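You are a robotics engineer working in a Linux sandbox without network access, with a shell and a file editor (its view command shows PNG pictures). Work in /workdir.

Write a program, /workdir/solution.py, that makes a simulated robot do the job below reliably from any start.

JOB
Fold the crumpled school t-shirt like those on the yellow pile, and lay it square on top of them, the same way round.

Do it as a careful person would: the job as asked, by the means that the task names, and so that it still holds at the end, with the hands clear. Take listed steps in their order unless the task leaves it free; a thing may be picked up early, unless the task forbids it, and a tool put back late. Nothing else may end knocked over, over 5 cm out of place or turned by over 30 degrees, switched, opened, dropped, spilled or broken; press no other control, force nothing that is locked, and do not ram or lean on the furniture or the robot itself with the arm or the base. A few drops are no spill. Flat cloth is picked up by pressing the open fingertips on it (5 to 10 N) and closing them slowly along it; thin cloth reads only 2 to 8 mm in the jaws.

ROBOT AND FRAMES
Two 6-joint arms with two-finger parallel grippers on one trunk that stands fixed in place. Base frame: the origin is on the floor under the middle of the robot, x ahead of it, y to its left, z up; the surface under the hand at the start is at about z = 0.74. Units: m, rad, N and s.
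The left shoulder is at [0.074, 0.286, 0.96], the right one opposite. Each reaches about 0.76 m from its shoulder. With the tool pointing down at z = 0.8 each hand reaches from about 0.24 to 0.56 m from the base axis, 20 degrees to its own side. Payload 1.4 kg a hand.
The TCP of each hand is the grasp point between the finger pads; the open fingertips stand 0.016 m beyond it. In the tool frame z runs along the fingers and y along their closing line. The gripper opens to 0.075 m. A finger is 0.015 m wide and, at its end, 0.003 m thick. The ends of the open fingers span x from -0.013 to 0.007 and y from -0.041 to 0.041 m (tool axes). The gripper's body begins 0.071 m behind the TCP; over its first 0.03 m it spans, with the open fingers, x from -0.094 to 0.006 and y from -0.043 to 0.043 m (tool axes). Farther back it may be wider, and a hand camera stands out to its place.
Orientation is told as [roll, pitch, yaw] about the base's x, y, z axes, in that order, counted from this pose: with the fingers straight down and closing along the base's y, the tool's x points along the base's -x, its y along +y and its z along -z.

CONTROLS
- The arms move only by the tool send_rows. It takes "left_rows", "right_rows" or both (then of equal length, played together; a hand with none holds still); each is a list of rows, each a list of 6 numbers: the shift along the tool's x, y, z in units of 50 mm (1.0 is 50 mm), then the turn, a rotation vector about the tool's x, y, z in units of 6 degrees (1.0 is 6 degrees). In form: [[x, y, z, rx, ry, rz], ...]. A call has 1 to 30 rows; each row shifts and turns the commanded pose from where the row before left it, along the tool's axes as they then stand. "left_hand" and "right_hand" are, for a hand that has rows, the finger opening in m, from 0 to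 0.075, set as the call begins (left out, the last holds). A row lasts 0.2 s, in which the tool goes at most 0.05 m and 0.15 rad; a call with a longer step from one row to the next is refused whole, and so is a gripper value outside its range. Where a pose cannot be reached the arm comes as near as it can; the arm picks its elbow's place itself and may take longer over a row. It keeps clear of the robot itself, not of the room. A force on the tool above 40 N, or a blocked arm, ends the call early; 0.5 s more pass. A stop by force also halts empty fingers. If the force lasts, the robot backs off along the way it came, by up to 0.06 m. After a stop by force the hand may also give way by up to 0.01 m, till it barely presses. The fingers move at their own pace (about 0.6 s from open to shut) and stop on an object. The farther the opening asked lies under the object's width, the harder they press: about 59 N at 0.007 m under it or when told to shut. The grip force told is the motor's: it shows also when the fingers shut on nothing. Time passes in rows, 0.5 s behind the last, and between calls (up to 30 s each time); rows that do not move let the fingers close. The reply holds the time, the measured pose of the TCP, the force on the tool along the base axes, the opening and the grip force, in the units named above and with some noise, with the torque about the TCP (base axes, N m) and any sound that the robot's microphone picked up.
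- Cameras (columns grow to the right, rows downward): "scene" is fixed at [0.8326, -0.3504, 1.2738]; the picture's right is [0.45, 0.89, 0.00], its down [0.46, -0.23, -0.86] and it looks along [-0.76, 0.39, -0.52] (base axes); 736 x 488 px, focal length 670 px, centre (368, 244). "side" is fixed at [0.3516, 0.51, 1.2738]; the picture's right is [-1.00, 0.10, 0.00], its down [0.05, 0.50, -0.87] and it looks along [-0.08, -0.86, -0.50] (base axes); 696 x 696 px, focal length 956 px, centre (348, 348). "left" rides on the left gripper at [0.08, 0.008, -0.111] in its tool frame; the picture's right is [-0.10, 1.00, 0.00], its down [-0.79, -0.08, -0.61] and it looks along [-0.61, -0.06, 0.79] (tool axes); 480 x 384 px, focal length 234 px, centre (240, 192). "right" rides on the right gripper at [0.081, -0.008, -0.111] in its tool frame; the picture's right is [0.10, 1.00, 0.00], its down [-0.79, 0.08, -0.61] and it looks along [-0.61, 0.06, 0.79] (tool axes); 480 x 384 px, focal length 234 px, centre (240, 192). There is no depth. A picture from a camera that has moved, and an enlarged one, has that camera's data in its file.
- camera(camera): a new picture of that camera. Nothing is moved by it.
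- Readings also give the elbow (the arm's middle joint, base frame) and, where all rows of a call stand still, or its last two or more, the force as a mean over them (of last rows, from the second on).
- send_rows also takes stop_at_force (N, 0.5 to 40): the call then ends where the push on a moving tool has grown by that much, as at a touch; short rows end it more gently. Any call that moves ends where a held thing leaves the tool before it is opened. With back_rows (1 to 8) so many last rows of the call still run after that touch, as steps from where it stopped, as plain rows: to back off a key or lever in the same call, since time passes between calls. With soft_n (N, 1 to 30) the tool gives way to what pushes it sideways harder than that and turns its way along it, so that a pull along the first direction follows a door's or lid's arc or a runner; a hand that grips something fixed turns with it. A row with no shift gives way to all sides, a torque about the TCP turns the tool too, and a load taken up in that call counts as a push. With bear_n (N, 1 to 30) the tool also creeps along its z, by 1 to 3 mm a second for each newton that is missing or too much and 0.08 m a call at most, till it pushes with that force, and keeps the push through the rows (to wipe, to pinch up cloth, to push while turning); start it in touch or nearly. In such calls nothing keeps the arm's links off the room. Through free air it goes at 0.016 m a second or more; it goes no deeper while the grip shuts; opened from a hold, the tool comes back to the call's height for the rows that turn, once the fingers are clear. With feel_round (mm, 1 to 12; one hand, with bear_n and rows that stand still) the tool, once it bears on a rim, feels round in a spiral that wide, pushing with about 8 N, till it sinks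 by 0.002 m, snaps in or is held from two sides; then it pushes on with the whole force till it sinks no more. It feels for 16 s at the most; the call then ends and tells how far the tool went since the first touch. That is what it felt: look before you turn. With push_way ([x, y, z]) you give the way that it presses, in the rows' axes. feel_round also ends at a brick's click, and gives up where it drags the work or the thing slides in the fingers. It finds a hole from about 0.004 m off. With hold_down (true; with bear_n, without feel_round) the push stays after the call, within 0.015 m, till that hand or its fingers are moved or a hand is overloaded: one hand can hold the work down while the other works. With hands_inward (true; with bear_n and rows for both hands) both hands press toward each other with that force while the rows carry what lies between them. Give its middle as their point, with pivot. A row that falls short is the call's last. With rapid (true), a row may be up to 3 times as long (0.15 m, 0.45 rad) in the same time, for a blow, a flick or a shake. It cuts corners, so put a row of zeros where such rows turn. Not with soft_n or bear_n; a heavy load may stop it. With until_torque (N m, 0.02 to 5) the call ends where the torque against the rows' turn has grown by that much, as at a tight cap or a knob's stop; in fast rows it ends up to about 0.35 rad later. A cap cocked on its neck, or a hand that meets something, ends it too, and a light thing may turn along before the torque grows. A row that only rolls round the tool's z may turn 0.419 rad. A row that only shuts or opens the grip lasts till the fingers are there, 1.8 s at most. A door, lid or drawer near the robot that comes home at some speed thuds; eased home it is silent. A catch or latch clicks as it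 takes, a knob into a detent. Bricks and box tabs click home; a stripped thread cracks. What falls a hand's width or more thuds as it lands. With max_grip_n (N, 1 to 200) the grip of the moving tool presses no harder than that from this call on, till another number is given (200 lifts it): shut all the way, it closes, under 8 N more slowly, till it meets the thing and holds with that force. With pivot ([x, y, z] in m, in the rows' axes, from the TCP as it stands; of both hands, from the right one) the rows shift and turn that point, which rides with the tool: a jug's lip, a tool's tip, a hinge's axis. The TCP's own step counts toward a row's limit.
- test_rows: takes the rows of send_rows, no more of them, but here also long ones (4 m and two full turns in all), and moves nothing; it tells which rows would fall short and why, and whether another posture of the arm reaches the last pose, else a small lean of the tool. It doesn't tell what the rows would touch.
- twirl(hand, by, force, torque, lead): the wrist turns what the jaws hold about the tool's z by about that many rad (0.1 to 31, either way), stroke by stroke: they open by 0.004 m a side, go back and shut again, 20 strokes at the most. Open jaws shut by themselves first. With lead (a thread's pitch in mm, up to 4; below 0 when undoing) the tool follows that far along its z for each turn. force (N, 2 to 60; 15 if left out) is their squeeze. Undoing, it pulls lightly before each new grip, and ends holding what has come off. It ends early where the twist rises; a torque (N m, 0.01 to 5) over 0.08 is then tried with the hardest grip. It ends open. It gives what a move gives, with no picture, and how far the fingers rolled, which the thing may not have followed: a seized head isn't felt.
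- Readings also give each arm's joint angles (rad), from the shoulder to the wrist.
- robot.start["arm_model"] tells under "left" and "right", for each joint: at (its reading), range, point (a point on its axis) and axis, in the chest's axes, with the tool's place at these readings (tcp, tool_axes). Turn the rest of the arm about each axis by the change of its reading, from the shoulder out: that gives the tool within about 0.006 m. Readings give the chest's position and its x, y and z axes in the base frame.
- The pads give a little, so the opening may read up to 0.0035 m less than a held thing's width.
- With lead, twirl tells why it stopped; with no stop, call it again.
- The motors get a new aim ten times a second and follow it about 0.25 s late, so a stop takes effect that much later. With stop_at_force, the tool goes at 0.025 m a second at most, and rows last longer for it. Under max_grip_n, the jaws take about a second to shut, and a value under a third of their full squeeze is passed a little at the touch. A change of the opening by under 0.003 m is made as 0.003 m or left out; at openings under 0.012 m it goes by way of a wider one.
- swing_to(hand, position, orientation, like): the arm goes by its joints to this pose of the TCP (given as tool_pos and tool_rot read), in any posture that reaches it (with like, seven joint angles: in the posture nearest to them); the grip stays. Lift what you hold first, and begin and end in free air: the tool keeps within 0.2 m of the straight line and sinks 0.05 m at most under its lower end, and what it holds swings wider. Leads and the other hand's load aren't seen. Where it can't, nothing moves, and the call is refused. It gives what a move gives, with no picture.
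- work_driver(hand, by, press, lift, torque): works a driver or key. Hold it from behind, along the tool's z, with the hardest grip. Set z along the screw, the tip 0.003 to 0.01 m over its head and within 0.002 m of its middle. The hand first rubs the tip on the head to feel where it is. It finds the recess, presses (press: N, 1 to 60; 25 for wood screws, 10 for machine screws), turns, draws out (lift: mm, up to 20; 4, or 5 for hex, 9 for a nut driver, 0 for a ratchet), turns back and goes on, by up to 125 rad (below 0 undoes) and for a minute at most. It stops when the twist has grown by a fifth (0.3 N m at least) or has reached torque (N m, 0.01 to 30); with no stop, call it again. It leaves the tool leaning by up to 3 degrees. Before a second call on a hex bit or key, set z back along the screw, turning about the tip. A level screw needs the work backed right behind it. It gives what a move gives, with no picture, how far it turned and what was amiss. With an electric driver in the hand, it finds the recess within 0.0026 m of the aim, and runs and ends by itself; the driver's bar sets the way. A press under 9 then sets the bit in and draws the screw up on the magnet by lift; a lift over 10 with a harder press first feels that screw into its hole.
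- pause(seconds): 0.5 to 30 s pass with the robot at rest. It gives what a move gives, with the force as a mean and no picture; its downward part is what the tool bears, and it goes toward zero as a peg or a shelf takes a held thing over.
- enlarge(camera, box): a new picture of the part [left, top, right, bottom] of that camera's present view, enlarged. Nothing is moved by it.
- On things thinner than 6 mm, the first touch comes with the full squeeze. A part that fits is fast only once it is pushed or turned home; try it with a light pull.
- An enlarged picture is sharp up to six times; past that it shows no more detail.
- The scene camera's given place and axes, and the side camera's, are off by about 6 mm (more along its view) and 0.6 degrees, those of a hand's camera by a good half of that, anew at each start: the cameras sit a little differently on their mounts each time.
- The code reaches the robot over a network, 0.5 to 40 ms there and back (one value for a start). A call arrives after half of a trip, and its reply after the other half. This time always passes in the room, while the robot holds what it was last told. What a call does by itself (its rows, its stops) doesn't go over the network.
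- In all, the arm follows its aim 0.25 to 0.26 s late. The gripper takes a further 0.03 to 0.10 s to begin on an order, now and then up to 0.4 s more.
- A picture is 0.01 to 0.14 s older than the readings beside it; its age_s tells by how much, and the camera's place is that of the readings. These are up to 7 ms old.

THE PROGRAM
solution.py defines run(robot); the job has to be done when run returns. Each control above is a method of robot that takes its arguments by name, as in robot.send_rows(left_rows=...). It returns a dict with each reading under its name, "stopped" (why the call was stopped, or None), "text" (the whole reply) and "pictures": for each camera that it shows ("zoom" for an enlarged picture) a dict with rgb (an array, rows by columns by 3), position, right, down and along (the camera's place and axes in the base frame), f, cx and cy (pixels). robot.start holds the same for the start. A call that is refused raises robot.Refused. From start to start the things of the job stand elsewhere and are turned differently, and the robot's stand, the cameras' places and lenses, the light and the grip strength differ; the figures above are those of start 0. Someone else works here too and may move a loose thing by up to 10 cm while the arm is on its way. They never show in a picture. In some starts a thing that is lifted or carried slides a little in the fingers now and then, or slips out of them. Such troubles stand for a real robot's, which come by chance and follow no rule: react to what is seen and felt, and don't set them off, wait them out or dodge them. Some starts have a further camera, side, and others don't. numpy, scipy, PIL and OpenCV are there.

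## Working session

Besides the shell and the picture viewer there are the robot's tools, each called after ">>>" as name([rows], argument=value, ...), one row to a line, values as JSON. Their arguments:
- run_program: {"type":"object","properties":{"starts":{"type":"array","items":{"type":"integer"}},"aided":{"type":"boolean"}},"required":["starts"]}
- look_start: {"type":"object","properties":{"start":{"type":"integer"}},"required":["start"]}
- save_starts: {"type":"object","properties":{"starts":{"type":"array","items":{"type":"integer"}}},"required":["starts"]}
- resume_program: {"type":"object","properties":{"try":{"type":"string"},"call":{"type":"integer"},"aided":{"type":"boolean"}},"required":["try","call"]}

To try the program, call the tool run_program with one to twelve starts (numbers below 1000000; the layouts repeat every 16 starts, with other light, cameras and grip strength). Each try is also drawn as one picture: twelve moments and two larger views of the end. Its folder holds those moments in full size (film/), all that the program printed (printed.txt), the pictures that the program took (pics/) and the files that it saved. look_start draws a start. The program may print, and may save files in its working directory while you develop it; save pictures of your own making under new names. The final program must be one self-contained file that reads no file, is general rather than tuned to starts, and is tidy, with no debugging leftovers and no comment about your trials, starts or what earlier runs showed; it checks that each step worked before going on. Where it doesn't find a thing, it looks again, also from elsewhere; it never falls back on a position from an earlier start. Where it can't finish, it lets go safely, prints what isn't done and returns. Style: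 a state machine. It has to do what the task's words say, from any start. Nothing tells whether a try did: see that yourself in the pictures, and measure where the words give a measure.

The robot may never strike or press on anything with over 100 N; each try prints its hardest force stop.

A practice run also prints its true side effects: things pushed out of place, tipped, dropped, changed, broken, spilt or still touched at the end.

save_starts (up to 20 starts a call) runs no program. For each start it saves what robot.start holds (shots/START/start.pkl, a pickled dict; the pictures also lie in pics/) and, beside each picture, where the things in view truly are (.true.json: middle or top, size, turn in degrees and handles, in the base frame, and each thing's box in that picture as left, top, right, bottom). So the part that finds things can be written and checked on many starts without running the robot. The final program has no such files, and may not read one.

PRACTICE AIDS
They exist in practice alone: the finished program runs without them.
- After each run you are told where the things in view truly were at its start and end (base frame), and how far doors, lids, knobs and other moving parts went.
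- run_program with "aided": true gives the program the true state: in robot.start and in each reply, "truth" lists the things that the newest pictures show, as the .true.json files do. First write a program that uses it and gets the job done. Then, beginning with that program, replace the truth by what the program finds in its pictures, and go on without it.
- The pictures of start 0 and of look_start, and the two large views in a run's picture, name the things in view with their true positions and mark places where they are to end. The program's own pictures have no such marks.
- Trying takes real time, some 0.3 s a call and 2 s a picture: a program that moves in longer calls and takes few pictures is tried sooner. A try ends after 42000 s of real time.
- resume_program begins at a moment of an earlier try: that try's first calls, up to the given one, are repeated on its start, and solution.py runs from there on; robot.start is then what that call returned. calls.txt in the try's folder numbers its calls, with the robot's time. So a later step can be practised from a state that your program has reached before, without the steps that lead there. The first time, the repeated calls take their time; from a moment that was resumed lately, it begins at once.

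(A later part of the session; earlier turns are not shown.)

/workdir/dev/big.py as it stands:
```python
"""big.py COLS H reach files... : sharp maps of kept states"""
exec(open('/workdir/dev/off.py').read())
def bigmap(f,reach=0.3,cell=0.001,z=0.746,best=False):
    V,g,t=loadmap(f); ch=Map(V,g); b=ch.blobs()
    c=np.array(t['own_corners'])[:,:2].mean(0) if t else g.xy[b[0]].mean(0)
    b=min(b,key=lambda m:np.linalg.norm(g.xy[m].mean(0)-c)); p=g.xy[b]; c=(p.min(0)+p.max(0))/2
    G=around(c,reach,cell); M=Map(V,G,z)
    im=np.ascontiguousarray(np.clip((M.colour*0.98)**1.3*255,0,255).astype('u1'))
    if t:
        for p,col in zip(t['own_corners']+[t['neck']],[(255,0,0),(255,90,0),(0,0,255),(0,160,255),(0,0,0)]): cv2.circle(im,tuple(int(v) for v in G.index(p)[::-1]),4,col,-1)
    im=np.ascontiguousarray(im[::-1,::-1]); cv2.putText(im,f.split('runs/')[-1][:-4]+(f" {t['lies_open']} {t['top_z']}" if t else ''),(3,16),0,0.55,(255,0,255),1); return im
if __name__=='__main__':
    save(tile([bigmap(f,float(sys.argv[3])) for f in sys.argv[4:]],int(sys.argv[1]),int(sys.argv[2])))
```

```bash
cd /workdir; cat dev/src/25_scene.py dev/src/40_shirt.py
```

```text
# ---------------------------------------------------------------- the table and the pile


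def find_table(views, agreed):
    """Cells of the table's top, and those among them on which nothing but cloth lies."""
    votes = weight = 0
    for view in views:
        quality = view.quality(ROOM)
        votes = votes + quality * view.flat(view.cloth | view.pale & (view.light > 0.6), ROOM)
        weight = weight + quality
    labels, count = ndimage.label(grown(grown(votes > 0.55 * weight + 0.01, -4), 4))
    hits = np.bincount(ROOM.sample(labels, agreed, 0).astype(int), minlength=count + 2)
    bare = labels == 1 + np.argmax(hits[1:])
    table = ROOM.fill(cv2.convexHull(ROOM.outline(bare).astype(np.float32))[:, 0])
    return table, bare


def find_room(table, bare, cloth):
    """The free part of the table: bare or under the shirt, and a hand's width from other things."""
    free = bare | grown(cloth, 17) & table
    things = grown(table & ~free & (shelf_distance(ROOM.xy) > 0.06), -10)
    return grown(grown(free, 5), -5) & ~grown(things, 25)


def depth_in(mask, grid):
    """How far each cell lies inside a mask; below zero outside it."""
    return grid.cell * (ndimage.distance_transform_edt(mask) - ndimage.distance_transform_edt(~mask))


class Frame:
    """A place and a direction on the table; its coordinates run along that way and to the left of it."""

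    def __init__(self, origin, way):
        self.origin, self.way = np.array(origin, float), unit(way)

    @property
    def axes(self):
        return np.array([self.way, across(self.way)])

    def place(self, local):
        return self.origin + np.asarray(local) @ self.axes

    def above(self, local):
        """Points in the air from two coordinates and a height over the table."""
        local = np.asarray(local, float)
        return at(self.place(local[..., :2]), TABLE + local[..., 2])

    def routes(self, plan):
        return {hand: self.above(points) for hand, points in plan.items()}

    def local(self, xy):
        return (np.asarray(xy)[..., :2] - self.origin) @ self.axes.T

    def moved(self, shift, angle=0.0):
        """A copy that is shifted along its own axes and turned."""
        other = copy.copy(self)
        other.origin, other.way = self.place(shift), heading(bearing(self.way) + angle)
        return other

    def angle_to(self, other):
        return wrap(bearing(other.way) - bearing(self.way))


def box(along, sideways):
    """The corners of a rectangle between two limits each way."""
    return np.array([(along[i], sideways[j]) for i, j in ((0, 0), (0, 1), (1, 1), (1, 0))], float)


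def beaded(corners, step=0.01):
    """Evenly spaced points along a chain of corners."""
    corners = np.asarray(corners, float)
    lengths = np.r_[0, np.cumsum(np.linalg.norm(np.diff(corners, axis=0), axis=1))]
    return np.stack([np.interp(np.arange(0, lengths[-1], step), lengths, column) for column in corners.T], -1)


def spread_over(grid, mask, count=90):
    """About so many table points, evenly spread over a mask."""
    step = max(1, int(np.sqrt(mask.sum() / count)))
    return at(grid.xy[::step, ::step][mask[::step, ::step]], TABLE)


def points_in(polygon, margin=0.03):
    return spread_over(ROOM, grown(ROOM.fill(polygon), margin / ROOM.cell))


def find_sites(room, footprint, effort, angles):
    """For each angle, the frame in which a footprint lies on the free table at the least effort; (cost, frame), best first.

    The effort is told by a function; it is given one that turns the hands' local points into places in many frames.
    """
    origins = ROOM.xy[::5, ::5][(room[::5, ::5] > 0) & (ROOM.xy[::5, ::5, 0] < 0.75)]
    footprint, sites = beaded(np.r_[footprint, footprint[:1]], 0.05), []
    footprint = np.r_[footprint, (footprint[::3] + footprint.mean(0)) / 2]
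    for angle in angles:
        frame = Frame((0, 0), heading(angle))
        margins = ROOM.sample(room, origins[:, None] + frame.place(footprint), 0)
        costs = (4 * np.maximum(0.008 - margins, 0) + 0.03 * np.maximum(0.04 - margins, 0)).sum(1)
        costs += effort(lambda plan: {hand: at(origins, 0.0)[:, None] + route for hand, route in frame.routes(plan).items()})
        sites.append((costs.min(), Frame(origins[costs.argmin()], frame.way)))
    return sorted(sites, key=cheapest)


def cheapest(option):
    return option[0]


def uncrossed(plan):
    """The angles of a frame in which the left hand ends its route to the left of the right one."""
    return np.radians(np.arange(10, 171, 10)) - bearing(plan['left'][-1] - plan['right'][-1])


def abreast(profile, span):
    """Routes for both hands side by side, from a list of (way travelled, height); the left hand is at half the span."""
    return {hand: np.insert(np.array(profile, float), 1, side * span / 2, 1) for hand, side in SIDE.items()}


def find_badge(views, near, within=0.08):
    """Where the lines of sight to the badge meet near a point, or None if no view shows it whole."""
    grid, weight = around(near, within + 0.03), 0.04
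    normal, pull, count = weight * np.outer(UP, UP), weight * near[2] * UP, 0
    for view in views:
        labels = ndimage.label(grown(grown(view.flat(view.badge, grid, near[2]) > 0.5, -3), 3))[0]
        spots = [labels == label for label in np.unique(labels)[1:]]
        spots = [(np.linalg.norm(grid.xy[spot].mean(0) - near[:2]), spot) for spot in spots if spot.sum() * grid.cell ** 2 > 0.0005]
        miss, spot = min(spots, key=cheapest, default=(np.inf, None))
        if miss < within and view.quality(grid, near[2])[grown(spot, 2)].min() > 0.15:
            way = unit(at(grid.xy[spot].mean(0), near[2]) - view.lens.position)
            sideways = np.eye(3) - np.outer(way, way)
            normal, pull, count = normal + sideways, pull + sideways @ view.lens.position, count + 1
    return np.linalg.solve(normal, pull) if count else None


class Packet(Frame):
    """Folded cloth seen from above: the rectangle round its middle, with the way along its length to the collar."""

    def __init__(self, grid, mask, badge, top):
        cells, angles = grid.xy[mask], np.radians(np.arange(0, 180, 0.5))
        low, high = np.percentile(cells[::3] @ heading(angles).T, [2, 98], axis=0)
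        sizes = (high - low) / 0.96
        best = np.argmin(sizes * np.roll(sizes, 180) - 1e-6 * sizes)
        both = [best, (best + 180) % 360]
        super().__init__((low + high)[both] / 2 @ heading(angles[both]), heading(angles[best]))
        self.length, self.width = sizes[both]
        self.top = top
        self.fullness = len(cells) * grid.cell ** 2 / (self.length * self.width)
        self.overhang = (np.abs(self.local(grid.outline(mask))) - sizes[both] / 2).max()
        self.badge = None
        if badge is not None:
            self.way *= 1 if (self.local(badge)[0] < 0) == (self.length < 0.32) else -1
            self.badge = self.local(badge)

    def corners(self, margin=0.0):
        return self.place(box(*np.outer([self.length / 2 + margin, self.width / 2 + margin], [-1, 1])))

    def block(self, bottom=TABLE, margin=0.0):
        return np.r_[at(self.corners(margin), bottom), at(self.corners(margin), self.top + margin)]


def find_stack(views, near):
    """The stack with a badge on top near a point, measured without its sides; None if there is no such thing."""
    badge = find_badge(views, near, 0.14)
    if badge is None:
        return None
    grid = around(badge, 0.26)
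    chart = Map(views, grid, badge[2] - 0.004)
    chart.cloth &= Map(views, grid, TABLE + 0.008).cloth
    for blob in chart.blobs():
        if grid.sample(blob, badge[None])[0] > 0.5:
            return Packet(grid, blob, badge, badge[2])
    return None


def find_pile(views, table):
    """The fullest rectangle with a badge on top among the patches of cloth."""
    chart = Map(views, ROOM, TABLE + 0.02)
    chart.cloth &= table
    stacks = [find_stack(views, at(ROOM.xy[blob].mean(0), TABLE + 0.04)) for blob in chart.blobs(0.015)]
    return max((stack for stack in stacks if stack and stack.fullness > 0.9), key=lambda stack: stack.fullness, default=None)


def locate_on_pile(views, pile, packet, badge):
    """The pile and the packet on it, moved so that they cover the cloth in the views with the badge at its place."""
    packet = copy.copy(packet)
    packet.origin, packet.way, packet.top = badge[:2], pile.way, pile.top + 0.01
    zones = [view.clear & view.cover([pile.block(TABLE, 0.12)]) for view in views]
    area = sum((view.clear & view.cover([pile.block()])).sum() for view in views)

    def both(change):
        return pile.moved(change[:2], 7 * change[2]), packet.moved(change[3:5], 7 * change[5]).moved(-packet.badge)

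    def misfit(change):
        below, above = both(change)
        wrong = sum(((view.cover([below.block(), above.block(pile.top)]) != view.cloth) & zone).sum()
                    for view, zone in zip(views, zones))
        return wrong / area + 1.2 * np.abs(change[:3]).sum() + change[3:] ** 2 @ (500, 500, 5)

    change = np.zeros(6)
    for step in np.repeat([0.02, 0.01, 0.005, 0.0025], 4):
        change = min(change + step * np.r_[np.zeros((1, 6)), np.eye(6), -np.eye(6)], key=misfit)
    return both(change)


def way_round(pile, packet, beyond):
    """Frames that take the packet round the pile to a place in line with it, so far beyond its middle."""
    shares = np.linspace(0, 1, 9)
    line = np.linspace(pile.local(packet.origin), (beyond, 0), len(shares))
    askew = pile.angle_to(packet) * np.maximum(1 - 1.4 * shares, 0)
    keep_out = np.stack([beyond + np.minimum(0.07 * np.abs(askew), 0.035), np.full(len(shares), pile.width / 2 + 0.16)], -1)
    line[1:] /= np.minimum((np.abs(line) / keep_out).max(1), 1)[1:, None]
    return [pile.moved(*step) for step in zip(line, askew)]

# ---------------------------------------------------------------- the shirt


class Cloth:
    """The shirt as it lies: its cells, its outline, and how pointed each place of the outline is."""

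    def __init__(self, chart, mask):
        self.chart, self.grid, self.mask = chart, chart.grid, mask
        self.outline = self.grid.outline(mask)
        self.centre = self.grid.xy[mask].mean(0)
        self.area = mask.sum() * self.grid.cell ** 2
        kernel = disc(0.035 / self.grid.cell).astype(np.float32)
        layers = cv2.filter2D(at(self.grid.xy, 1.0) * mask[..., None], -1, kernel / kernel.sum())
        sums = layers[tuple(np.round(self.grid.index(self.outline)).astype(int).T)]
        self.bluntness = sums[:, 2]
        self.inward = unit(sums[:, :2] / sums[:, 2:] - self.outline)

    def badge(self, height):
        """Where the badge shows on the cloth, which is about so thick; None if it does not."""
        spots = grown(grown(self.chart.badge & self.mask, -4), 4)
        if not spots.any():
            return None
        rough = at(np.median(self.grid.xy[spots], 0), TABLE + height)
        exact = find_badge(self.chart.views, rough)
        return rough if exact is None else exact

    def grip_at(self, index, depth=0.018):
        """The spot just inside a place of the outline, and the way inwards from there."""
        return self.outline[index] + depth * self.inward[index], self.inward[index]

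    def tip_towards(self, way, near=None, within=0.09):
        """The place of the outline that lies farthest along a way, among those near a point."""
        score = self.outline @ unit(way) - 0.03 * self.bluntness
        if near is not None:
            score -= 3 * np.maximum(np.linalg.norm(self.outline - near, axis=1) - within, 0)
        return np.argmax(score)


# The flat shirt: how far each corner lies from the hem and from the middle line.
HEM, ARMPIT, CUFF, SLEEVE, SHOULDER, COLLAR, NECK = HALF_SHIRT = np.array(
    [(0, 0.155), (0.255, 0.157), (0.248, 0.203), (0.332, 0.246), (0.382, 0.14), (0.425, 0.05), (0.413, 0)])
SHIRT = np.r_[HALF_SHIRT, HALF_SHIRT[-2::-1] * [1, -1]]
# Its outline with the sleeves curled in a little: flat, with the collar flopped over, and with its right side beneath.
FLAT, BODY, HALF_FOLDED = (np.clip(beaded(np.r_[SHIRT, SHIRT[:1]]), (0, right), (top, 0.23))
                           for top, right in ((1, -0.23), (0.35, -0.23), (1, -0.09)))
# The points of that outline that keep their places: the hem, the sides, the shoulders and the collar.
RIM = FLAT[(FLAT[:, 0] < 0.21) | (FLAT[:, 0] > 0.38)]


def match(cloth, pattern):
    """How much a pattern and the cloth can have in common, up to one, and the frame in which they do."""
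    grid, patch = around(cloth.centre, 0.5, 0.008), around((0, 0), 0.32, 0.008)
    mask, options = cloth.grid.sample(cloth.mask, grid.xy), []
    for angle in np.radians(np.arange(0, 360, 5)):
        frame = Frame(-0.2 * heading(angle), heading(angle))
        inside = blur(patch.fill(frame.place(pattern)), 1) > 0.68
        common = cv2.matchTemplate(mask, inside.astype(np.float32), cv2.TM_CCORR)
        corner = grid.place(np.unravel_index(common.argmax(), common.shape))
        options.append((common.max() / (inside.sum() + mask.sum() - common.max()), Frame(corner - patch.low + frame.origin, frame.way)))
    return max(options, key=cheapest)


def settle(frame, cloth, points):
    """The frame adjusted so that points of the pattern lie on the cloth's outline, and how far each stays outside."""
    depth = -depth_in(cloth.mask, cloth.grid)

    def moved(change):
        return Frame(frame.origin + change[:2], heading(bearing(frame.way) + change[2] / 0.2))

    def misses(change):
        return cloth.grid.sample(depth, moved(change[:3] * 0.01).place(points))

    found = np.zeros(3)
    for scale in (0.03, 0.015):
        found = optimize.least_squares(misses, found, lambda x: optimize.approx_fprime(x, misses, 0.2),
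                                       loss='cauchy', f_scale=scale).x
    return moved(found * 0.01), misses(found)
```

```bash
cd /workdir; cat dev/src/20_sight.py; cat dev/exp2.py dev/devhooks.py dev/build.py
```

```text
# ---------------------------------------------------------------- pictures and maps

# The open gripper in the left hand's picture, in focal lengths from the centre; mirrored for the right.
GRIPPER_OUTLINE = (np.array([(172, 154), (188, 164), (190, 294), (228, 292), (230, 266), (294, 262), (285, 152),
                             (301, 144), (440, 272), (424, 320), (396, 420), (98, 420), (102, 342), (50, 284)])
                   - [240, 192]) / 233.6


def disc(radius):
    size = 2 * int(round(radius)) + 1
    return cv2.getStructuringElement(cv2.MORPH_ELLIPSE, (size, size))


def grown(mask, radius):
    """The mask widened by so many cells, or narrowed for a radius below zero."""
    change = cv2.dilate if radius > 0 else cv2.erode
    return change(mask.astype(np.uint8), disc(abs(radius))) > 0


def blur(image, sigma):
    return cv2.GaussianBlur(image.astype(np.float32), (0, 0), sigma)


class Grid:
    """Square cells over a part of the table; rows run along x and columns along y."""

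    def __init__(self, low, high, cell):
        self.low, self.cell = np.array(low, float), cell
        self.shape = tuple(np.ceil((np.array(high) - self.low) / cell).astype(int))
        self.xy = self.place(np.moveaxis(np.indices(self.shape), 0, -1))

    def place(self, index):
        return self.low + np.asarray(index) * self.cell

    def index(self, xy):
        return (np.asarray(xy)[..., :2] - self.low) / self.cell

    def sample(self, layer, xy, order=1):
        return ndimage.map_coordinates(layer.astype(np.float32), np.moveaxis(self.index(xy), -1, 0), order=order)

    def fill(self, polygon):
        mask = np.zeros(self.shape, np.uint8)
        cv2.fillPoly(mask, [np.round(self.index(polygon)[:, ::-1] * 16).astype(np.int32)], 1, shift=4)
        return mask > 0

    def outline(self, mask):
        contours = cv2.findContours(mask.astype(np.uint8), cv2.RETR_EXTERNAL, cv2.CHAIN_APPROX_NONE)[0]
        return self.place(max(contours, key=cv2.contourArea)[:, 0, ::-1])


ROOM = Grid((0.0, -1.0), (1.05, 1.0), 0.003)


def around(centre, reach, cell=0.002):
    return Grid(np.asarray(centre)[:2] - reach, np.asarray(centre)[:2] + reach, cell)


class Lens:
    """Where a hand's camera stood for a picture: as it was given, and corrected by an offset."""

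    def __init__(self, arm, picture):
        self.hand, self.read = arm.hand, arm.read
        self.f, self.centre = picture['f'], np.array([picture['cx'], picture['cy']]) - 0.5
        self.given = np.array(picture['position']), np.array([picture[k] for k in ('right', 'down', 'along')])
        self.basis = error_basis(arm.hand, *arm.read)
        self.correct(self.basis @ arm.errors)

    def correct(self, offset):
        self.offset = offset
        R = turn(offset[3:])
        self.pivot = self.read[0] + offset[:3]
        self.position, self.axes = self.pivot + R @ (self.given[0] - self.read[0]), self.given[1] @ R.T

    def project(self, points):
        local = (points - self.position) @ self.axes.T
        depth = np.maximum(local[..., 2:], 1e-3)
        return self.centre + self.f * local[..., :2] / depth

    def ground(self, pixels):
        """Where pixels meet the table, and how that changes with the offset."""
        rays = at((pixels - self.centre) / self.f, 1.0) @ self.axes
        points = self.position + rays * (TABLE - self.position[2]) / rays[:, 2:]
        slide = np.concatenate([np.broadcast_to(np.eye(2), (len(rays), 2, 2)), -(rays[:, :2] / rays[:, 2:])[..., None]], 2)
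        swing = np.swapaxes(np.cross(np.eye(3), (points - self.pivot)[:, None]), 1, 2)
        return points[:, :2], np.concatenate([slide, slide @ swing], 2)


class View:
    """A hand camera's picture, with the pixels that show cloth and those that the robot hides."""

    def __init__(self, hand, picture, arms):
        self.lens, self.rgb = Lens(arms[hand], picture), np.asarray(picture['rgb'])
        self.clear = ~self._own_parts(arms[OTHER[hand]])

    def flat(self, layer, grid, z=TABLE):
        pixels = self.lens.project(at(grid.xy, z)).astype(np.float32)
        return cv2.remap(layer.astype(np.float32), pixels, None, cv2.INTER_LINEAR)

    def quality(self, grid, z=TABLE):
        """For each cell, the squared sine of the angle under which it is seen; zero where it is not."""
        rays = at(grid.xy, z) - self.lens.position
        return rays[..., 2] ** 2 / dot(rays, rays) * (self.flat(self.clear, grid, z) > 0.99)

    def cover(self, solids):
        """The pixels that convex solids cover, each given by points."""
        lens, mask = self.lens, np.zeros(self.rgb.shape[:2], np.uint8)
        for points in solids:
            points = points[(points - lens.position) @ lens.axes[2] > 0.03]
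            if len(points) > 2:
                cv2.fillConvexPoly(mask, cv2.convexHull((16 * lens.project(points)).astype(np.int32)), 1, shift=4)
        return mask > 0

    def _own_parts(self, other):
        centres, radii = balls(other.hand, inverse(other.hand, *other.read)[0])
        ring = at(heading(np.linspace(0, 2 * np.pi, 12, endpoint=False)), 0.0)
        shell = np.r_[ring, np.roll(ring, 1, 1), np.roll(ring, 2, 1)]
        solids = [centre + shell * (radius + 0.012) for centre, radius in zip(centres, radii)]
        solids.append(np.stack(np.meshgrid(*np.linspace(*SHELF, 12).T), -1).reshape(-1, 3))
        hidden = self.cover(solids).astype(np.uint8)
        outline = self.lens.centre + self.lens.f * GRIPPER_OUTLINE * [SIDE[self.lens.hand], 1]
        cv2.fillPoly(hidden, [outline.astype(np.int32)], 1)
        hidden[[0, -1]] = hidden[:, [0, -1]] = 1
        return hidden > 0

    def classify(self, white):
        self.colour = (blur(self.rgb, 0.7) + 2) / white
        red, green, blue = np.moveaxis(self.colour, -1, 0)
        self.light = self.colour.mean(-1)
        self.pale = self.colour.min(-1) > 0.72 * self.colour.max(-1)
        self.cloth = (blue < 0.72 * green) & (green > 0.68 * red) & (self.light > 0.06)
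        self.badge = (green > 1.1 * red) & (blue < 0.85 * green) & (self.light > 0.15)
        self.cloth |= self.badge


def table_white(views):
    """The table's colour as one camera shows it: that of the brightest pale pixels in its views."""
    pixels = np.concatenate([view.rgb[view.clear][::7] for view in views]) + 2.0
    pixels = pixels[pixels.min(1) > 0.55 * pixels.max(1)]
    light = pixels.mean(1)
    return np.median(pixels[light > 0.8 * np.percentile(light, 98)], 0).astype(np.float32)


class Grain:
    """The faint mottling of the bare table that a view shows, seen from above."""

    def __init__(self, view):
        self.lens, self.lens_then = view.lens, copy.copy(view.lens)
        bare = view.clear & ~grown(view.cloth, 5)
        bare &= grown(grown(view.pale & (view.light > 0.58), 3), -7)
        self.seen = seen = view.flat(bare, ROOM) > 0.99
        level = view.flat(np.log(view.rgb.mean(-1) + 3), ROOM) * seen
        wide = blur(seen, 6) + 1e-6
        fine = (blur(level, 1.2) / (blur(seen, 1.2) + 1e-6) - blur(level, 6) / wide) * seen
        self.pattern = np.clip(4000 * (fine - blur(fine, 6) / wide) * seen, -120, 120).astype(np.int8)

    def pixels(self, cells):
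        return self.lens_then.project(at(ROOM.place(cells), TABLE))

    def link(self, other, half=14, reach=24):
        """Pixels of both views that show the same patches of the table, or None."""
        size, edge, pairs = (2 * half, 2 * half), half + reach, []
        usable = (cv2.blur(self.seen * 1.0, size) > 0.8) & (cv2.blur(other.seen * 1.0, size) > 0.5)
        usable[:edge] = usable[-edge:] = usable[:, :edge] = usable[:, -edge:] = False
        one, two = self.pattern.astype(np.float32), other.pattern.astype(np.float32)
        for i, j in np.argwhere(usable[::half, ::half]) * half:
            patch = one[i - half:i + half, j - half:j + half]
            if (np.abs(patch) == 120).mean() > 0.03:
                continue
            score = cv2.matchTemplate(two[i - edge:i + edge, j - edge:j + edge], patch, cv2.TM_CCORR_NORMED)
            _, best, _, (u, v) = cv2.minMaxLoc(score)
            if best > 0.55 and 0 < min(u, v) and max(u, v) < 2 * reach:
                before, after = score[[v - 1, v], [u, u - 1]], score[[v + 1, v], [u, u + 1]]
                shift = np.array([v, u]) - reach + 0.5 * (before - after) / (before + after - 2 * best - 1e-9)
                pairs.append([i, j, i + shift[0], j + shift[1]])
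        if len(pairs) < 4:
            return None
        here, there = np.reshape(pairs, (-1, 2, 2)).swapaxes(0, 1).copy() - 0.5
        model, agreed = cv2.estimateAffinePartial2D(here, there, ransacReprojThreshold=2.5)
        if model is None or agreed.sum() < 4:
            return None
        return self, other, self.pixels(here[agreed[:, 0] > 0]), other.pixels(there[agreed[:, 0] > 0])


class Bundle:
    """Fits both arms' errors so that their cameras agree on the table; it keeps its first views and the latest."""

    def __init__(self, arms, views):
        self.arms, self.kept = arms, len(views)
        for _ in range(2):
            self.grains, self.links = [], []
            self.add(views, len(views), 8)

    def add(self, views, partners=5, steps=5):
        for new in map(Grain, views):
            nearest = sorted(self.grains, key=lambda old: -(old.seen & new.seen).sum())[:partners]
            self.links += filter(None, map(new.link, nearest))
            self.grains.append(new)
        self.grains[self.kept:-14] = []
        self.links = [link for link in self.links if link[0] in self.grains and link[1] in self.grains]
        self._fit(steps)

    def _fit(self, steps):
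        count, lenses = len(ERROR_SPREAD), [grain.lens for grain in self.grains]
        rows = {grain: np.arange(6 * k, 6 * k + 6) for k, grain in enumerate(self.grains)}
        basis = np.concatenate([np.kron([lens.hand == hand for hand in SIDE], lens.basis) for lens in lenses])
        spread, play = np.tile(ERROR_SPREAD, 2) ** 2, np.tile([0.0008] * 3 + [0.0035] * 3, (len(lenses), 1)) ** 2
        offsets, strays = np.concatenate([lens.offset for lens in lenses]), np.ones((len(lenses), 1))
        for step in range(steps):
            prior = np.linalg.inv(basis * spread @ basis.T + np.diag((play * strays).ravel()))
            normal, pull, agreed = prior.copy(), prior @ offsets, [np.zeros((0, 2))]
            for one, two, here, there in self.links:
                (a, slope_a), (b, slope_b) = one.lens.ground(here), two.lens.ground(there)
                miss = np.linalg.norm(a - b, axis=1)
                weight = 1 / (1 + (miss / max(0.002, 0.02 * 0.5 ** step)) ** 2) / 0.003 ** 2
                slope, both = np.concatenate([slope_a, -slope_b], 2), np.r_[rows[one], rows[two]]
                normal[np.ix_(both, both)] += np.einsum('nia,nib->ab', slope * weight[:, None, None], slope)
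                pull[both] += np.einsum('n,nia,ni->a', weight, slope, a - b)
                agreed.append(a[miss < 0.003] if np.median(miss) < 0.003 else a[:0])
            offsets = offsets - np.linalg.solve(normal, pull)
            errors = spread * (basis.T @ prior @ offsets)
            strays = np.maximum(((offsets - basis @ errors).reshape(-1, 6) ** 2 / play).mean(1, keepdims=True) / 2, 1)
            for lens, offset in zip(lenses, offsets.reshape(-1, 6)):
                lens.correct(offset)
        self.arms['left'].errors, self.arms['right'].errors = errors[:count], errors[count:]
        self.agreed = np.concatenate(agreed)


class Map:
    """What several views show at one height, seen from above: cloth is what all of them take for cloth."""

    def __init__(self, views, grid, z=TABLE + 0.004):
        self.grid, self.views = grid, views
        self.seen = np.zeros(grid.shape, bool)
        bare, best = np.zeros(grid.shape, bool), np.zeros(grid.shape)
        self.colour, self.badge = np.zeros(grid.shape + (3,), np.float32), np.zeros(grid.shape, bool)
        for view in views:
            quality = view.quality(grid, z)
            seen = quality > 0.06
            self.seen |= seen
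            bare |= seen & (view.flat(view.cloth, grid, z) < 0.5)
            better = seen & (quality > best)
            best[better] = quality[better]
            self.colour[better] = view.flat(view.colour, grid, z)[better]
            self.badge |= seen & (view.flat(view.badge, grid, z) > 0.5)
        self.cloth = grown(grown(self.seen & ~bare, -1), 1)
        self.badge &= self.cloth

    def blobs(self, least=0.006):
        labels, count = ndimage.label(grown(self.cloth, 1))
        masks = [ndimage.binary_fill_holes(self.cloth & (labels == k + 1)) for k in range(count)
                 if (labels == k + 1).sum() * self.grid.cell ** 2 > least]
        return sorted(masks, key=np.sum, reverse=True)
def run(robot): devhooks.drive(globals(),robot,setbacks=3,minutes=135)
import time, pickle, os, numpy as np, cv2
from PIL import Image
np.set_printoptions(precision=3, suppress=True, linewidth=220)
class Link:
    """counts calls, keeps the newest truth"""
    def __init__(s, robot, n=0):
        s.boxes={}; s.robot=robot; s.start=robot.start; s.Refused=robot.Refused; s.n=n; s.truth=None; s.last=None; s.t=robot.start.get('time',0); s.t0=time.time()
    def __getattr__(s,name):
        if name.startswith('__'): raise AttributeError(name)
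        f=getattr(s.robot,name)
        def g(**k):
            t=time.time(); r=f(**k); s.n+=1; s.last=r if 'left_tool_pos' in r else s.last; s.real=time.time()-t
            s.dt=r.get('time',s.t)-s.t; s.t=r.get('time',s.t)
            for x in r.get('truth') or []:
                if 'neck' in x: s.truth=x
                elif x.get('name','').startswith('folded'): s.boxes[round(x['centre'][2],2)]=x['centre'][:2]+[x['yaw']]
            return r
        return g
def log(*a):
    with open('log.txt','a') as f: print(*a,file=f)
def trace(self,*a):
    r=getattr(self,'robot',None) or self.hands.robot
    log(f'[{r.n} {r.t:.0f}s {time.time()-r.t0:.0f}]',*a)
def trace_call(self,call,reply):
    r=self.robot
    notes=[(k,v) for k,v in reply.items() if isinstance(v,str) and k!='text']
    s=' | '.join(f"{h[0]} n{len(call[h+'_rows'])} tip{self.arms[h].tip} lag{((self.arms[h].read[0]-self.arms[h].aim[0])*1000).round(0)} F{reply[h+'_force']} w{reply[h+'_width']}" for h in ('left','right') if h+'_rows' in call)
    log(f'   {r.n} {r.t:.1f}s dt{r.dt:.1f} real{r.real:.0f}',s,[k for k in call if not k.endswith('_rows')],notes or '')
def picture(chart,marks=(),mask=None,lines=()):
    im=np.clip(chart.colour*215,0,255).astype('u1'); g=chart.grid
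    im=np.ascontiguousarray(im)
    m=chart.cloth if mask is None else mask
    cs=cv2.findContours(m.astype('u1'),cv2.RETR_LIST,cv2.CHAIN_APPROX_NONE)[0]
    cv2.drawContours(im,cs,-1,(255,255,255),1)
    for L,c in lines: cv2.polylines(im,[np.round(g.index(L)[:,::-1]).astype('i4')],True,c,1)
    for p,c in marks: cv2.circle(im,tuple(int(v) for v in g.index(p)[::-1]),3,c,-1)
    return np.ascontiguousarray(im[::-1,::-1])
def keep(self,name,chart,marks=(),mask=None,lines=()):
    r=self.hands.robot; marks=[(p,(255,0,255)) for p in marks]; t=r.truth
    if t:
        marks+=[(p,c) for p,c in zip(t['own_corners']+[t['neck']],[(255,0,0),(255,90,0),(0,0,255),(0,160,255),(0,0,0)])]
        trace(self,name,'truth',t['own_corners'],t['neck'],t['lies_open'],t['top_z'],r.boxes)
    im=picture(chart,marks,mask,lines)
    cv2.putText(im,f'{os.path.basename(os.getcwd()).split("start")[-1]}:{r.n} {name}',(3,13),0,0.45,(0,255,0),1)
    Image.fromarray(im).save(f'm{r.n:04d}_{name}.png')
    views=[w.lens.__dict__|{'rgb':w.rgb,'clear':np.packbits(w.clear),'white':self.hands[w.lens.hand].white} for w in chart.views]
    if views: pickle.dump(dict(views=views,low=chart.grid.low,shape=chart.grid.shape,cell=chart.grid.cell,truth=t),open(f'm{r.n:04d}_{name}.pkl','wb'))
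def snap(self,name):
    """enlarged views of the fixed cameras round the low hands"""
    r=self.hands.robot; tips=np.array([a.tip for a in self.hands.arms.values() if a.holding] or [np.r_[self.cloth.centre,0.76]]); c3=tips.mean(0); c3[2]=(c3[2]+0.74)/2
    for c in ('scene','side'):
        try:
            p=r.camera(camera=c)['pictures'][c]; im=np.asarray(p['rgb']); d=c3-np.array(p['position']); z=d@p['along']
            u,v,h=p['cx']+p['f']*(d@p['right'])/z,p['cy']+p['f']*(d@p['down'])/z,p['f']*0.27/z
            box=[int(max(u-h,0)),int(max(v-h*0.75,0)),int(min(u+h,im.shape[1])),int(min(v+h*0.75,im.shape[0]))]
            Image.fromarray(im).crop(box).resize((640,480),Image.LANCZOS).save(f's{r.n:04d}_{name}_{c}.jpg')
        except Exception as e: log('snap',e)
def zoom(self,name,c3,half=0.17):
    r=self.hands.robot; p=r.camera(camera='scene')['pictures']['scene']; im=np.asarray(p['rgb']); d=np.array(c3)-np.array(p['position']); z=d@p['along']
    u,v,h=p['cx']+p['f']*(d@p['right'])/z,p['cy']+p['f']*(d@p['down'])/z,p['f']*half/z
    try:
        q=r.enlarge(camera='scene',box=[int(max(u-h,0)),int(max(v-h*0.75,0)),int(min(u+h,im.shape[1])),int(min(v+h*0.75,im.shape[0]))])['pictures']['zoom']
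        Image.fromarray(np.asarray(q['rgb'])).resize((640,480),Image.LANCZOS).save(f's{r.n:04d}_{name}_scene.jpg')
    except Exception as e: log('zoom',e)
def install(ns):
    ns['Job'].zoom=zoom
    ns['Job'].snap=snap
    ns['Hands'].trace=trace; ns['Hands'].trace_call=trace_call; ns['Job'].trace=trace; ns['Job'].keep=keep
import glob, traceback, zlib, io
LATE=('take_stock','second_side','roll','stage','stack','square_up')
def load(ns,f):
    class U(pickle.Unpickler):
        def find_class(s,m,n): return ns[n] if n in ns and m not in('numpy','builtins','collections') and isinstance(ns[n],type) else super().find_class(m,n)
    job,name,n,truth=U(io.BytesIO(zlib.decompress(open(f,'rb').read()))).load()
    if job.cloth:
        for v in job.cloth.chart.views: v.classify(job.hands[v.lens.hand].white)
    return job,name,n,truth
def drive(ns, robot, first=None, limit=90, setbacks=3, minutes=999, stop=(), prep=None, late=25):
    """runs the state machine, pickling the job before each state; picks a pickle up again when resumed"""
    link=Link(robot); job=None
    if robot.start.get('time',0)>0.01:
        for f in sorted(glob.glob('/workdir/runs/*/state_*.key'),reverse=True):
            k=pickle.load(open(f,'rb'))
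            if abs(k['time']-robot.start['time'])<0.6 and all(np.allclose(k[h],robot.start.get(h+'_tool_pos',k[h]),atol=0.002) for h in('left','right')):
                job,name,link.n,link.truth=load(ns,f[:-4]+'.z'); job.hands.robot=link; log('resumed',f,robot.start['time']); break
        if job is None: print('no state'); return
    else: job=ns['Job'](link); name='survey'
    if prep: first=prep(job) or first
    state=getattr(job,first or name); n=0; seen=[]
    while state and n<limit and not (n and state.__name__ in stop):
        used=(time.time()-link.t0)/60
        if used>minutes+(late if state.__name__ in LATE else 0): break
        n+=1; trace(job,'STATE',state.__name__); seen.append(state.__name__)
        try: dump(ns,job,state.__name__,link)
        except Exception: log(traceback.format_exc())
        try: state=state()
        except (ns['Setback'],ValueError,IndexError,TypeError) as e:
            if not isinstance(e,ns['Setback']): log(traceback.format_exc())
            setbacks-=1; trace(job,'SETBACK',state.__name__,e); seen.append('!'); state=job.recover
            if setbacks<0: break
        except Exception:
            log(traceback.format_exc()); print(traceback.format_exc()[-300:]); break
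    dump(ns,job,state.__name__ if state else 'end',link)
    if state is None:
        try: job.finish(); zoom(job,'end',np.r_[job.pile.origin,job.pile.top])
        except Exception: log(traceback.format_exc())
    trace(job,'END',state and state.__name__,job.undone); log('PATH',' '.join(x for x in seen if x!='take_stock')); print(state and state.__name__,job.undone); return job
def dump(ns,job,name,link):
    if not link.last: return
    import sys,types,copy,copyreg
    mod=ns['__name__']; old=sys.modules.get(mod); fake=types.ModuleType(mod); fake.__dict__.update(ns); sys.modules[mod]=fake
    r=job.hands.robot; job.hands.robot=None; lo=job.hands.lookouts; job.hands.lookouts={}
    class P(pickle.Pickler):
        def reducer_override(s,o):
            if type(o).__name__=='View': return (copyreg.__newobj__,(type(o),),{k:o.__dict__[k] for k in('lens','rgb','clear')})
            if type(o).__name__=='Grid': return (ns['Grid'],(o.low,o.low+(np.array(o.shape)-0.5)*o.cell,o.cell))
            return NotImplemented
    try:
        b=io.BytesIO(); P(b).dump((job,name,link.n,link.truth)); open(f'state_{link.n:04d}_{name}.z','wb').write(zlib.compress(b.getvalue(),1))
        pickle.dump({'time':link.last['time'],**{h:link.last[h+'_tool_pos'] for h in('left','right')}},open(f'state_{link.n:04d}_{name}.key','wb'))
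    finally:
        job.hands.robot=r; job.hands.lookouts=lo
        if old is None: del sys.modules[mod]
        else: sys.modules[mod]=old
#!/usr/bin/env python3
"""build.py [final] [exp.py]: concatenates src into solution.py"""
import sys,glob,re
src=''.join(open(f).read().rstrip('\n')+'\n\n' for f in sorted(glob.glob('/workdir/dev/src/*.py'))).rstrip('\n')+'\n'
if 'final' in sys.argv:
    src=''.join(l for l in src.splitlines(True) if not l.rstrip().endswith('# DEV'))
else:
    src+="\nimport sys; sys.path.insert(0,'/workdir/dev')\nimport devhooks; devhooks.install(globals())\n"
    for a in sys.argv[1:]: src+=open(a).read()
open('/workdir/solution.py','w').write(src)
compile(src,'solution.py','exec')
```

```bash
cd /workdir; ls runs | tr '\n' ' '; echo; grep -h -o "\[('.*" runs/026*/log.txt | sed 's/[0-9]\+/N/g' | sort | uniq -c | sort -rn | head -20; grep -rl test_rows dev/ runs/*/calls.txt 2>/dev/null | head; df -h /workdir | tail -1
```

```text
002_start1 003_start12 003_start13 003_start14 003_start4 004_start0 005_start0 006_start0 007_start0 008_start0 008_start1 008_start12 008_start13 008_start15 008_start2 008_start3 008_start4 008_start5 008_start7 008_start8 008_start9 009_start0 009_start1 009_start10 009_start12 009_start15 009_start2 009_start3 009_start4 009_start5 009_start7 009_start8 009_start9 010_start0 010_start2 010_start5 010_start9 011_start2 012_start9 013_start2 014_start9 015_start2 016_start2 017_start2 018_start2 019_start2 020_start2 021_start2 022_start2 023_start2 024_start2 025_start2 026_start0 026_start1 026_start10 026_start11 026_start15 026_start2 026_start3 026_start5 026_start6 026_start7 026_start8 026_start9 
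    182 [('stops so far', 'N, the hardest at N N')]
      5 [('right hand out of reach, approached as far as the arm can', 'row N (row N: the arm would meet the other arm; short by N.N m and N.N rad)')]
      3 [('the left forearm leant on something, up to N N', '')]
      3 [('right', array([ N.N, -N.N]), array([N.N, N.   , N.   ])), ('left', array([N.N, N.N]), array([-N.N,  N.   ,  N.   ]))]
      3 [('right hand out of reach, approached as far as the arm can', 'row N (row N: joint N at its end (N is at the shoulder); short by N.N m and N.N rad)')]
      3 [('left', array([N.N, N.N]), array([ N.N, -N.N, -N.N])), ('right', array([N.N, N.N]), array([N.N, N.N, N.N]))]
      3 [('left hand out of reach, approached as far as the arm can', 'row N (row N: the arm would meet the other arm; short by N.N m and N.N rad)'), ('right hand out of reach, approached as far as the arm can', 'row N (row N: the arm would meet the other arm; short by N.N m and N.N rad)')]
      2 [('left', array([N.N, N.N]), array([-N.N,  N.N,  N.N])), ('right', array([N.N, N.N]), array([N.N, N.N, N.N]))]
      2 [('left hand out of reach, approached as far as the arm can', 'row N (row N: the arm would meet the other arm; short by N.N m and N.N rad)')]
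      2 [('left hand out of reach, approached as far as the arm can', 'row N (row N: the arm would meet the other arm; short by N.N m and N.N rad)'), ('stops so far', 'N, the hardest at N N')]
      1 [('stopped', 'stopped in row N (right hand): the force on the tool passed its limit at N N (the readings are from after the stop) (hand on the other arm); the commanded pose is now the measured one'), ('stops so far', 'N, the hardest at N N'), ('stopped in row N (right hand)', 'the force on the tool passed its limit at N N (the readings are from after the stop) (hand on the other arm); the commanded pose is now the measured one')]
      1 [('stopped', 'stopped in row N (right hand): the arm was blocked; the commanded pose is now the measured one'), ('the left forearm leant on something, up to N N', ''), ('stopped in row N (right hand)', 'the arm was blocked; the commanded pose is now the measured one')]
      1 [('stopped', 'stopped in row N (left hand): the force on the tool passed its limit at N N (the readings are from after the stop); the commanded pose is now the measured one'), ('stops so far', 'N, the hardest at N N'), ('stopped in row N (left hand)', 'the force on the tool passed its limit at N N (the readings are from after the stop); the commanded pose is now the measured one')]
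      1 [('right', array([N.N, N.N]), array([ N.N, -N.N, -N.N])), ('left', array([N.N, N.N]), array([N.N, N.N, N.N]))]
      1 [('right', array([N.N, N.N]), array([ N.N, -N.N, -N.N])), ('left', array([N.N, N.N]), array([-N.N,  N.N, -N.N ]))]
      1 [('right', array([N.N, N.N]), array([ N.N, -N.N, -N.N])), ('left', array([N.N , N.N]), array([N.N, N.N, N.N]))]
      1 [('right', array([N.N, N.N ]), array([ N.N, -N.N, -N.N])), ('left', array([N.N, N.N]), array([N.N, N.N, N.N]))]
      1 [('right', array([N.N , N.N]), array([ N.N, -N.N, -N.N])), ('left', array([N.N, N.N]), array([N.N, N.N, N.N]))]
      1 [('right', array([N.N , N.N]), array([ N.N, -N.N, -N.N])), ('left', array([N.N, N.N]), array([-N.N,  N.N, -N.N]))]
      1 [('right', array([ N.N, -N.N]), array([N.N, N. , N. ])), ('left', array([N.N, N.N ]), array([N.N, N. , N. ]))]
runs/003_start12/calls.txt
runs/003_start13/calls.txt
runs/003_start14/calls.txt
runs/003_start4/calls.txt
/dev/vda        252G  8.6G   73G  11% /
```

```bash
cd /workdir; cat dev/fake.py; cat dev/dryall.sh; cat dev/seq.py; cat dev/off.py
```

```text
"""kinematic stand-in: python dev/fake.py START  (runs solution.py on a flat picture of the table)"""
import sys,os,pickle,shutil; sys.path.insert(0,'/workdir/dev')
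import numpy as np, cv2
S=int(sys.argv[1]); d=f'/tmp/fake_start{S}'; shutil.rmtree(d,ignore_errors=True); os.makedirs(d); os.chdir(d)
ns={'__name__':'solution'}; exec(compile(open('/workdir/solution.py').read(),'solution.py','exec'),ns); globals().update({k:v for k,v in ns.items() if k!='__name__'})
PILE={0:(.355,-.465,0),1:(.355,-.715,0),2:(.305,-.415,0),3:(.305,-.715,0),9:(.305,-.115,0),4:(.715,.305,90),13:(.815,.305,90),12:(.686,-.254,45),5:(.405,-.665,0),6:(.405,-.515,0),7:(.405,-.415,0),8:(.405,-.315,0),10:(.405,-.715,0)}[S%16]
G=Grid((-0.3,-1.2),(1.3,1.2),0.003); rng=np.random.default_rng(0)
TEX=np.exp(blur(rng.normal(size=G.shape),2)*0.12)[...,None]*np.array([190,180,160])
w=heading(np.radians(PILE[2])); P=lambda a,b: np.array(PILE[:2])+np.multiply.outer(a,w)+np.multiply.outer(b,across(w))
rect=lambda a,b,c,e: P(np.array([a,a,b,b]),np.array([c,e,e,c]))
TEX[~G.fill(rect(-.18,.52,-.27,1.13))]*=0.45; TEX[G.fill(rect(.225,.485,.795,1.055))]=(50,110,110)
class Fake:
    class Refused(Exception): pass
    def __init__(s):
        s.pose={'left':(np.array([.27,.05,.98]),DOWN),'right':(np.array([.33,-.22,.98]),DOWN)}; s.w={h:.075 for h in SIDE}; s.t=0
        c=P(0.05,0.42); s.cloth=c+heading(np.linspace(0,6.2,9))*np.array([.1,.13,.08,.09,.1,.08,.1,.09,.1])[:,None]; s.corners=s.cloth[:4]; s.badge=None; s.span=0.47; s.start=s.read()
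    def read(s):
        r={'time':round(s.t,2),'stopped':None,'text':''}
        for h,(p,R) in s.pose.items():
            d=s.pose['left'][0]-s.pose['right'][0]
            if max(s.w.values())<0.004 and p[2]>1.1 and np.linalg.norm(d)>s.span: p=p-SIDE[h]*unit(d)*(np.linalg.norm(d)-s.span)*0.4
            r.update({h+'_tool_pos':p.tolist(),h+'_tool_rot':Rotation.from_matrix(R@DOWN).as_euler('xyz').tolist(),h+'_width':s.w[h],h+'_force':[0,0,0]})
        return r
    def send_rows(s,**k):
        n=0; lim=3 if k.get('rapid') else 1; track={}
        for h in SIDE:
            if h+'_rows' not in k: continue
            rows=np.array(k[h+'_rows']); n=len(rows); assert n<=30; track[h]=[]
            if h+'_hand' in k:
                if k[h+'_hand']>0 and s.w[h]<0.004: s.drop(h)
                s.w[h]=max(k[h+'_hand'],0.003)
            for row in rows:
                assert np.linalg.norm(row[:3])<=lim+1e-6 and np.linalg.norm(row[3:])*np.radians(6)<=0.15*lim+1e-6,row
                p,R=s.pose[h]; s.pose[h]=p+R@row[:3]*.05,R@turn(row[3:]*np.radians(6)); q,ins=inverse(h,*s.pose[h]); track[h].append(q)
                if ins<0 or own_gap(h,q)<-0.003: print('BAD',round(s.t,1),h,s.pose[h][0].round(3),q.round(2),round(ins,3),round(own_gap(h,q),3))
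        b=[balls(h,np.array(track.get(h,[inverse(h,*s.pose[h])[0]]))) for h in SIDE]
        if gap_between(*b).min()<0: print('ARMS',round(s.t,1),gap_between(*b).min().round(3))
        s.t+=0.2*n+0.5
        return s.read()
    def drop(s,h): pass
    def camera(s,camera):
        p,R=s.pose[camera]; sd=SIDE[camera]; ax=np.array([[-0.1*sd,.995,0],[-.785,-.079*sd,-.615],[-.612,-.061*sd,.789]])@R.T; c=p+R@(HAND_CAMERA+[0,.008*sd,0])
        uv=np.moveaxis(np.indices((384,480))[::-1],0,-1); rays=at((uv-[239.5,191.5])/233.6,1.0)@ax
        hit=lambda z: G.index(c+rays*((z-c[2])/np.minimum(rays[...,2:],-1e-3)))[...,::-1].astype('f4')
        T=TEX.copy()
        if s.cloth is not None: T[G.fill(s.cloth)]=(170,140,50)
        if s.badge is not None: T[np.linalg.norm(G.xy-s.badge,axis=-1)<0.022]=(70,95,55)
        im=cv2.remap(T.astype('f4'),hit(TABLE),None,1)
        box=G.fill(rect(-.105,.105,-.087,.087)).astype('f4')
        for z in(.745,.76,.78): im[cv2.remap(box,hit(z),None,1)>.5]=(170,140,50)
        im[cv2.remap((np.linalg.norm(G.xy-P(-.035,0.),axis=-1)<.025).astype('f4'),hit(.78),None,1)>.5]=(70,95,55)
        if hasattr(s,'top'):
            im[cv2.remap(G.fill(rect(-.11+s.top,.11+s.top,-.091,.091)).astype('f4'),hit(.795),None,1)>.5]=(170,140,50)
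            im[cv2.remap((np.linalg.norm(G.xy-P(-.035+s.top,0.),axis=-1)<.025).astype('f4'),hit(.795),None,1)>.5]=(70,95,55)
        r=s.read(); r['pictures']={camera:dict(rgb=im.astype('u1'),position=c,right=ax[0],down=ax[1],along=ax[2],f=233.6,cx=240,cy=192)}
        r['truth']=[dict(own_corners=at(s.corners,.74).tolist(),neck=at(s.corners[2:].mean(0),.74).tolist(),lies_open=0,top_z=0)]
        return r
f=Fake(); see=Job.see_shirt; state=dict(spreads=0,up=S<16)
def see_shirt(j,*a,**k):
    fr=sys._getframe(1); name=fr.f_code.co_name; L=fr.f_locals
    if name=='see_packet':
        F=L['frame'].moved((0.004,0.003),0.02); f.cloth=F.place(box((-.11,.11),(-.091,.091))); f.badge=F.place((-0.035,0)); f.F=F
    if name=='trail': f.cloth=L['site'].place([(0.28,0),(0,0.07),(-0.17,0),(0,-0.07)]); f.badge=None
    if name=='spread':
        state['spreads']+=1
        if state['spreads']==1: f.cloth=j.site.place([(0.22,0.26),(-0.1,0.1),(0.22,-0.26)])
        else: F=Frame(j.site.place((-0.15,0)),j.site.way); f.cloth=F.place(BODY); f.badge=None
        if state['spreads']==3: state['up']=True
    if name=='lay_flat': f.cloth=j.frame.place(SHIRT); f.badge=j.frame.place((0.28,0)) if state['up'] else None
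    if name=='first_side': F=L['site']; f.cloth=F.place(HALF_FOLDED*(1,-L['side'])); f.badge=F.place((0.28,0))
    if name=='second_side': F=L['frame']; f.cloth=F.place(box((0,0.425),(-0.091,0.091))); f.badge=F.place((0.28,0))
    return see(j,*a,**k)
Job.see_shirt=see_shirt
sq=Job.square_up
def square_up(j):
    f.cloth=f.badge=None; f.top=getattr(f,'top',0.03)*0.5
    return sq(j)
Job.square_up=square_up
import time; t0=time.process_time()
ns['run'](f); print('robot time',round(f.t),'cpu',round(time.process_time()-t0))
#!/bin/bash
export OMP_NUM_THREADS=1 OPENBLAS_NUM_THREADS=1
echo $@ | tr ' ' '\n' | xargs -P2 -I{} sh -c 'python /workdir/dev/fake.py {} > /tmp/fake_{}.out 2>&1'
for s in $@; do echo "== $s: $(grep -c BAD /tmp/fake_$s.out) bad, $(grep -c ARMS /tmp/fake_$s.out) arms; $(tail -2 /tmp/fake_$s.out | tr '\n' ' ')"; grep -E 'SETBACK|PATH|Error' /tmp/fake_start$s/log.txt | grep -v "'scene'" | sed 's/survey take_tip start_afresh trail trail spread take_corners spread//' | cut -c1-250; done
"""seq.py RUN COLS H reach start:regex ... : sharp maps"""
import sys; A=sys.argv[1:]; __name__='x'
exec(open('/workdir/dev/big.py').read())
import re,os
ims=[]
for a in A[4:]:
    ss,pat=a.split(':')
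    for s in ss.split(','):
        fs=[f for f in sorted(glob.glob(f'/workdir/runs/{A[0]}_start{s}/m*.pkl')) if re.search(pat.rstrip('$^'),os.path.basename(f))]
        if pat.endswith('$'): fs=fs[-1:]
        if pat.endswith('^'): fs=fs[:1]
        for f in fs: ims.append(bigmap(f,float(A[3]),z=0.79 if 'stacked' in f else 0.752 if 'packet' in f else 0.746))
save(tile(ims,int(A[1]),int(A[2])))
import sys,pickle,time,glob; sys.path.insert(0,'/workdir/dev')
from util import *
np.set_printoptions(precision=3, suppress=True, linewidth=200)
exec(''.join(open(f).read() for f in sorted(glob.glob('/workdir/dev/src/*.py'))))
def views008(s,pick=(1,2,3,6,9,10,12)):
    L=pickle.load(open(f'/workdir/runs/008_start{s}/log.pkl','rb'))
    L=[l for l in L if l[0] in SIDE][2:]
    arms={h:Arm(h,L[0][2]) for h in SIDE}; V=[]
    for k,(c,p,r,t) in enumerate(L):
        if k//2 in pick:
            for a in arms.values(): a.note(r)
            V.append(View(c,p,arms))
    for h in SIDE:
        w=table_white([v for v in V if v.hand==h])
        for v in V:
            if v.hand==h: v.classify(w)
    return V,arms,L
def loadmap(path):
    d=pickle.load(open(path,'rb')); V=[]
    for w in d['views']:
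        v=View.__new__(View); v.lens=Lens.__new__(Lens); v.lens.__dict__.update({k:x for k,x in w.items() if k not in('rgb','clear','white')}); v.rgb=w['rgb']; v.clear=np.unpackbits(w['clear']).reshape(v.rgb.shape[:2])>0; v.classify(w['white']); V.append(v)
    g=Grid(d['low'],d['low']+(np.array(d['shape'])-0.5)*d['cell'],d['cell'])
    return V,g,d['truth']
def loadstate(path):
    ns=globals()
    class U(pickle.Unpickler):
        def find_class(s,m,n): return ns[n] if n in ns and m not in('numpy','builtins') and isinstance(ns[n],type) else super().find_class(m,n)
    return U(open(path,'rb')).load()[0]
```

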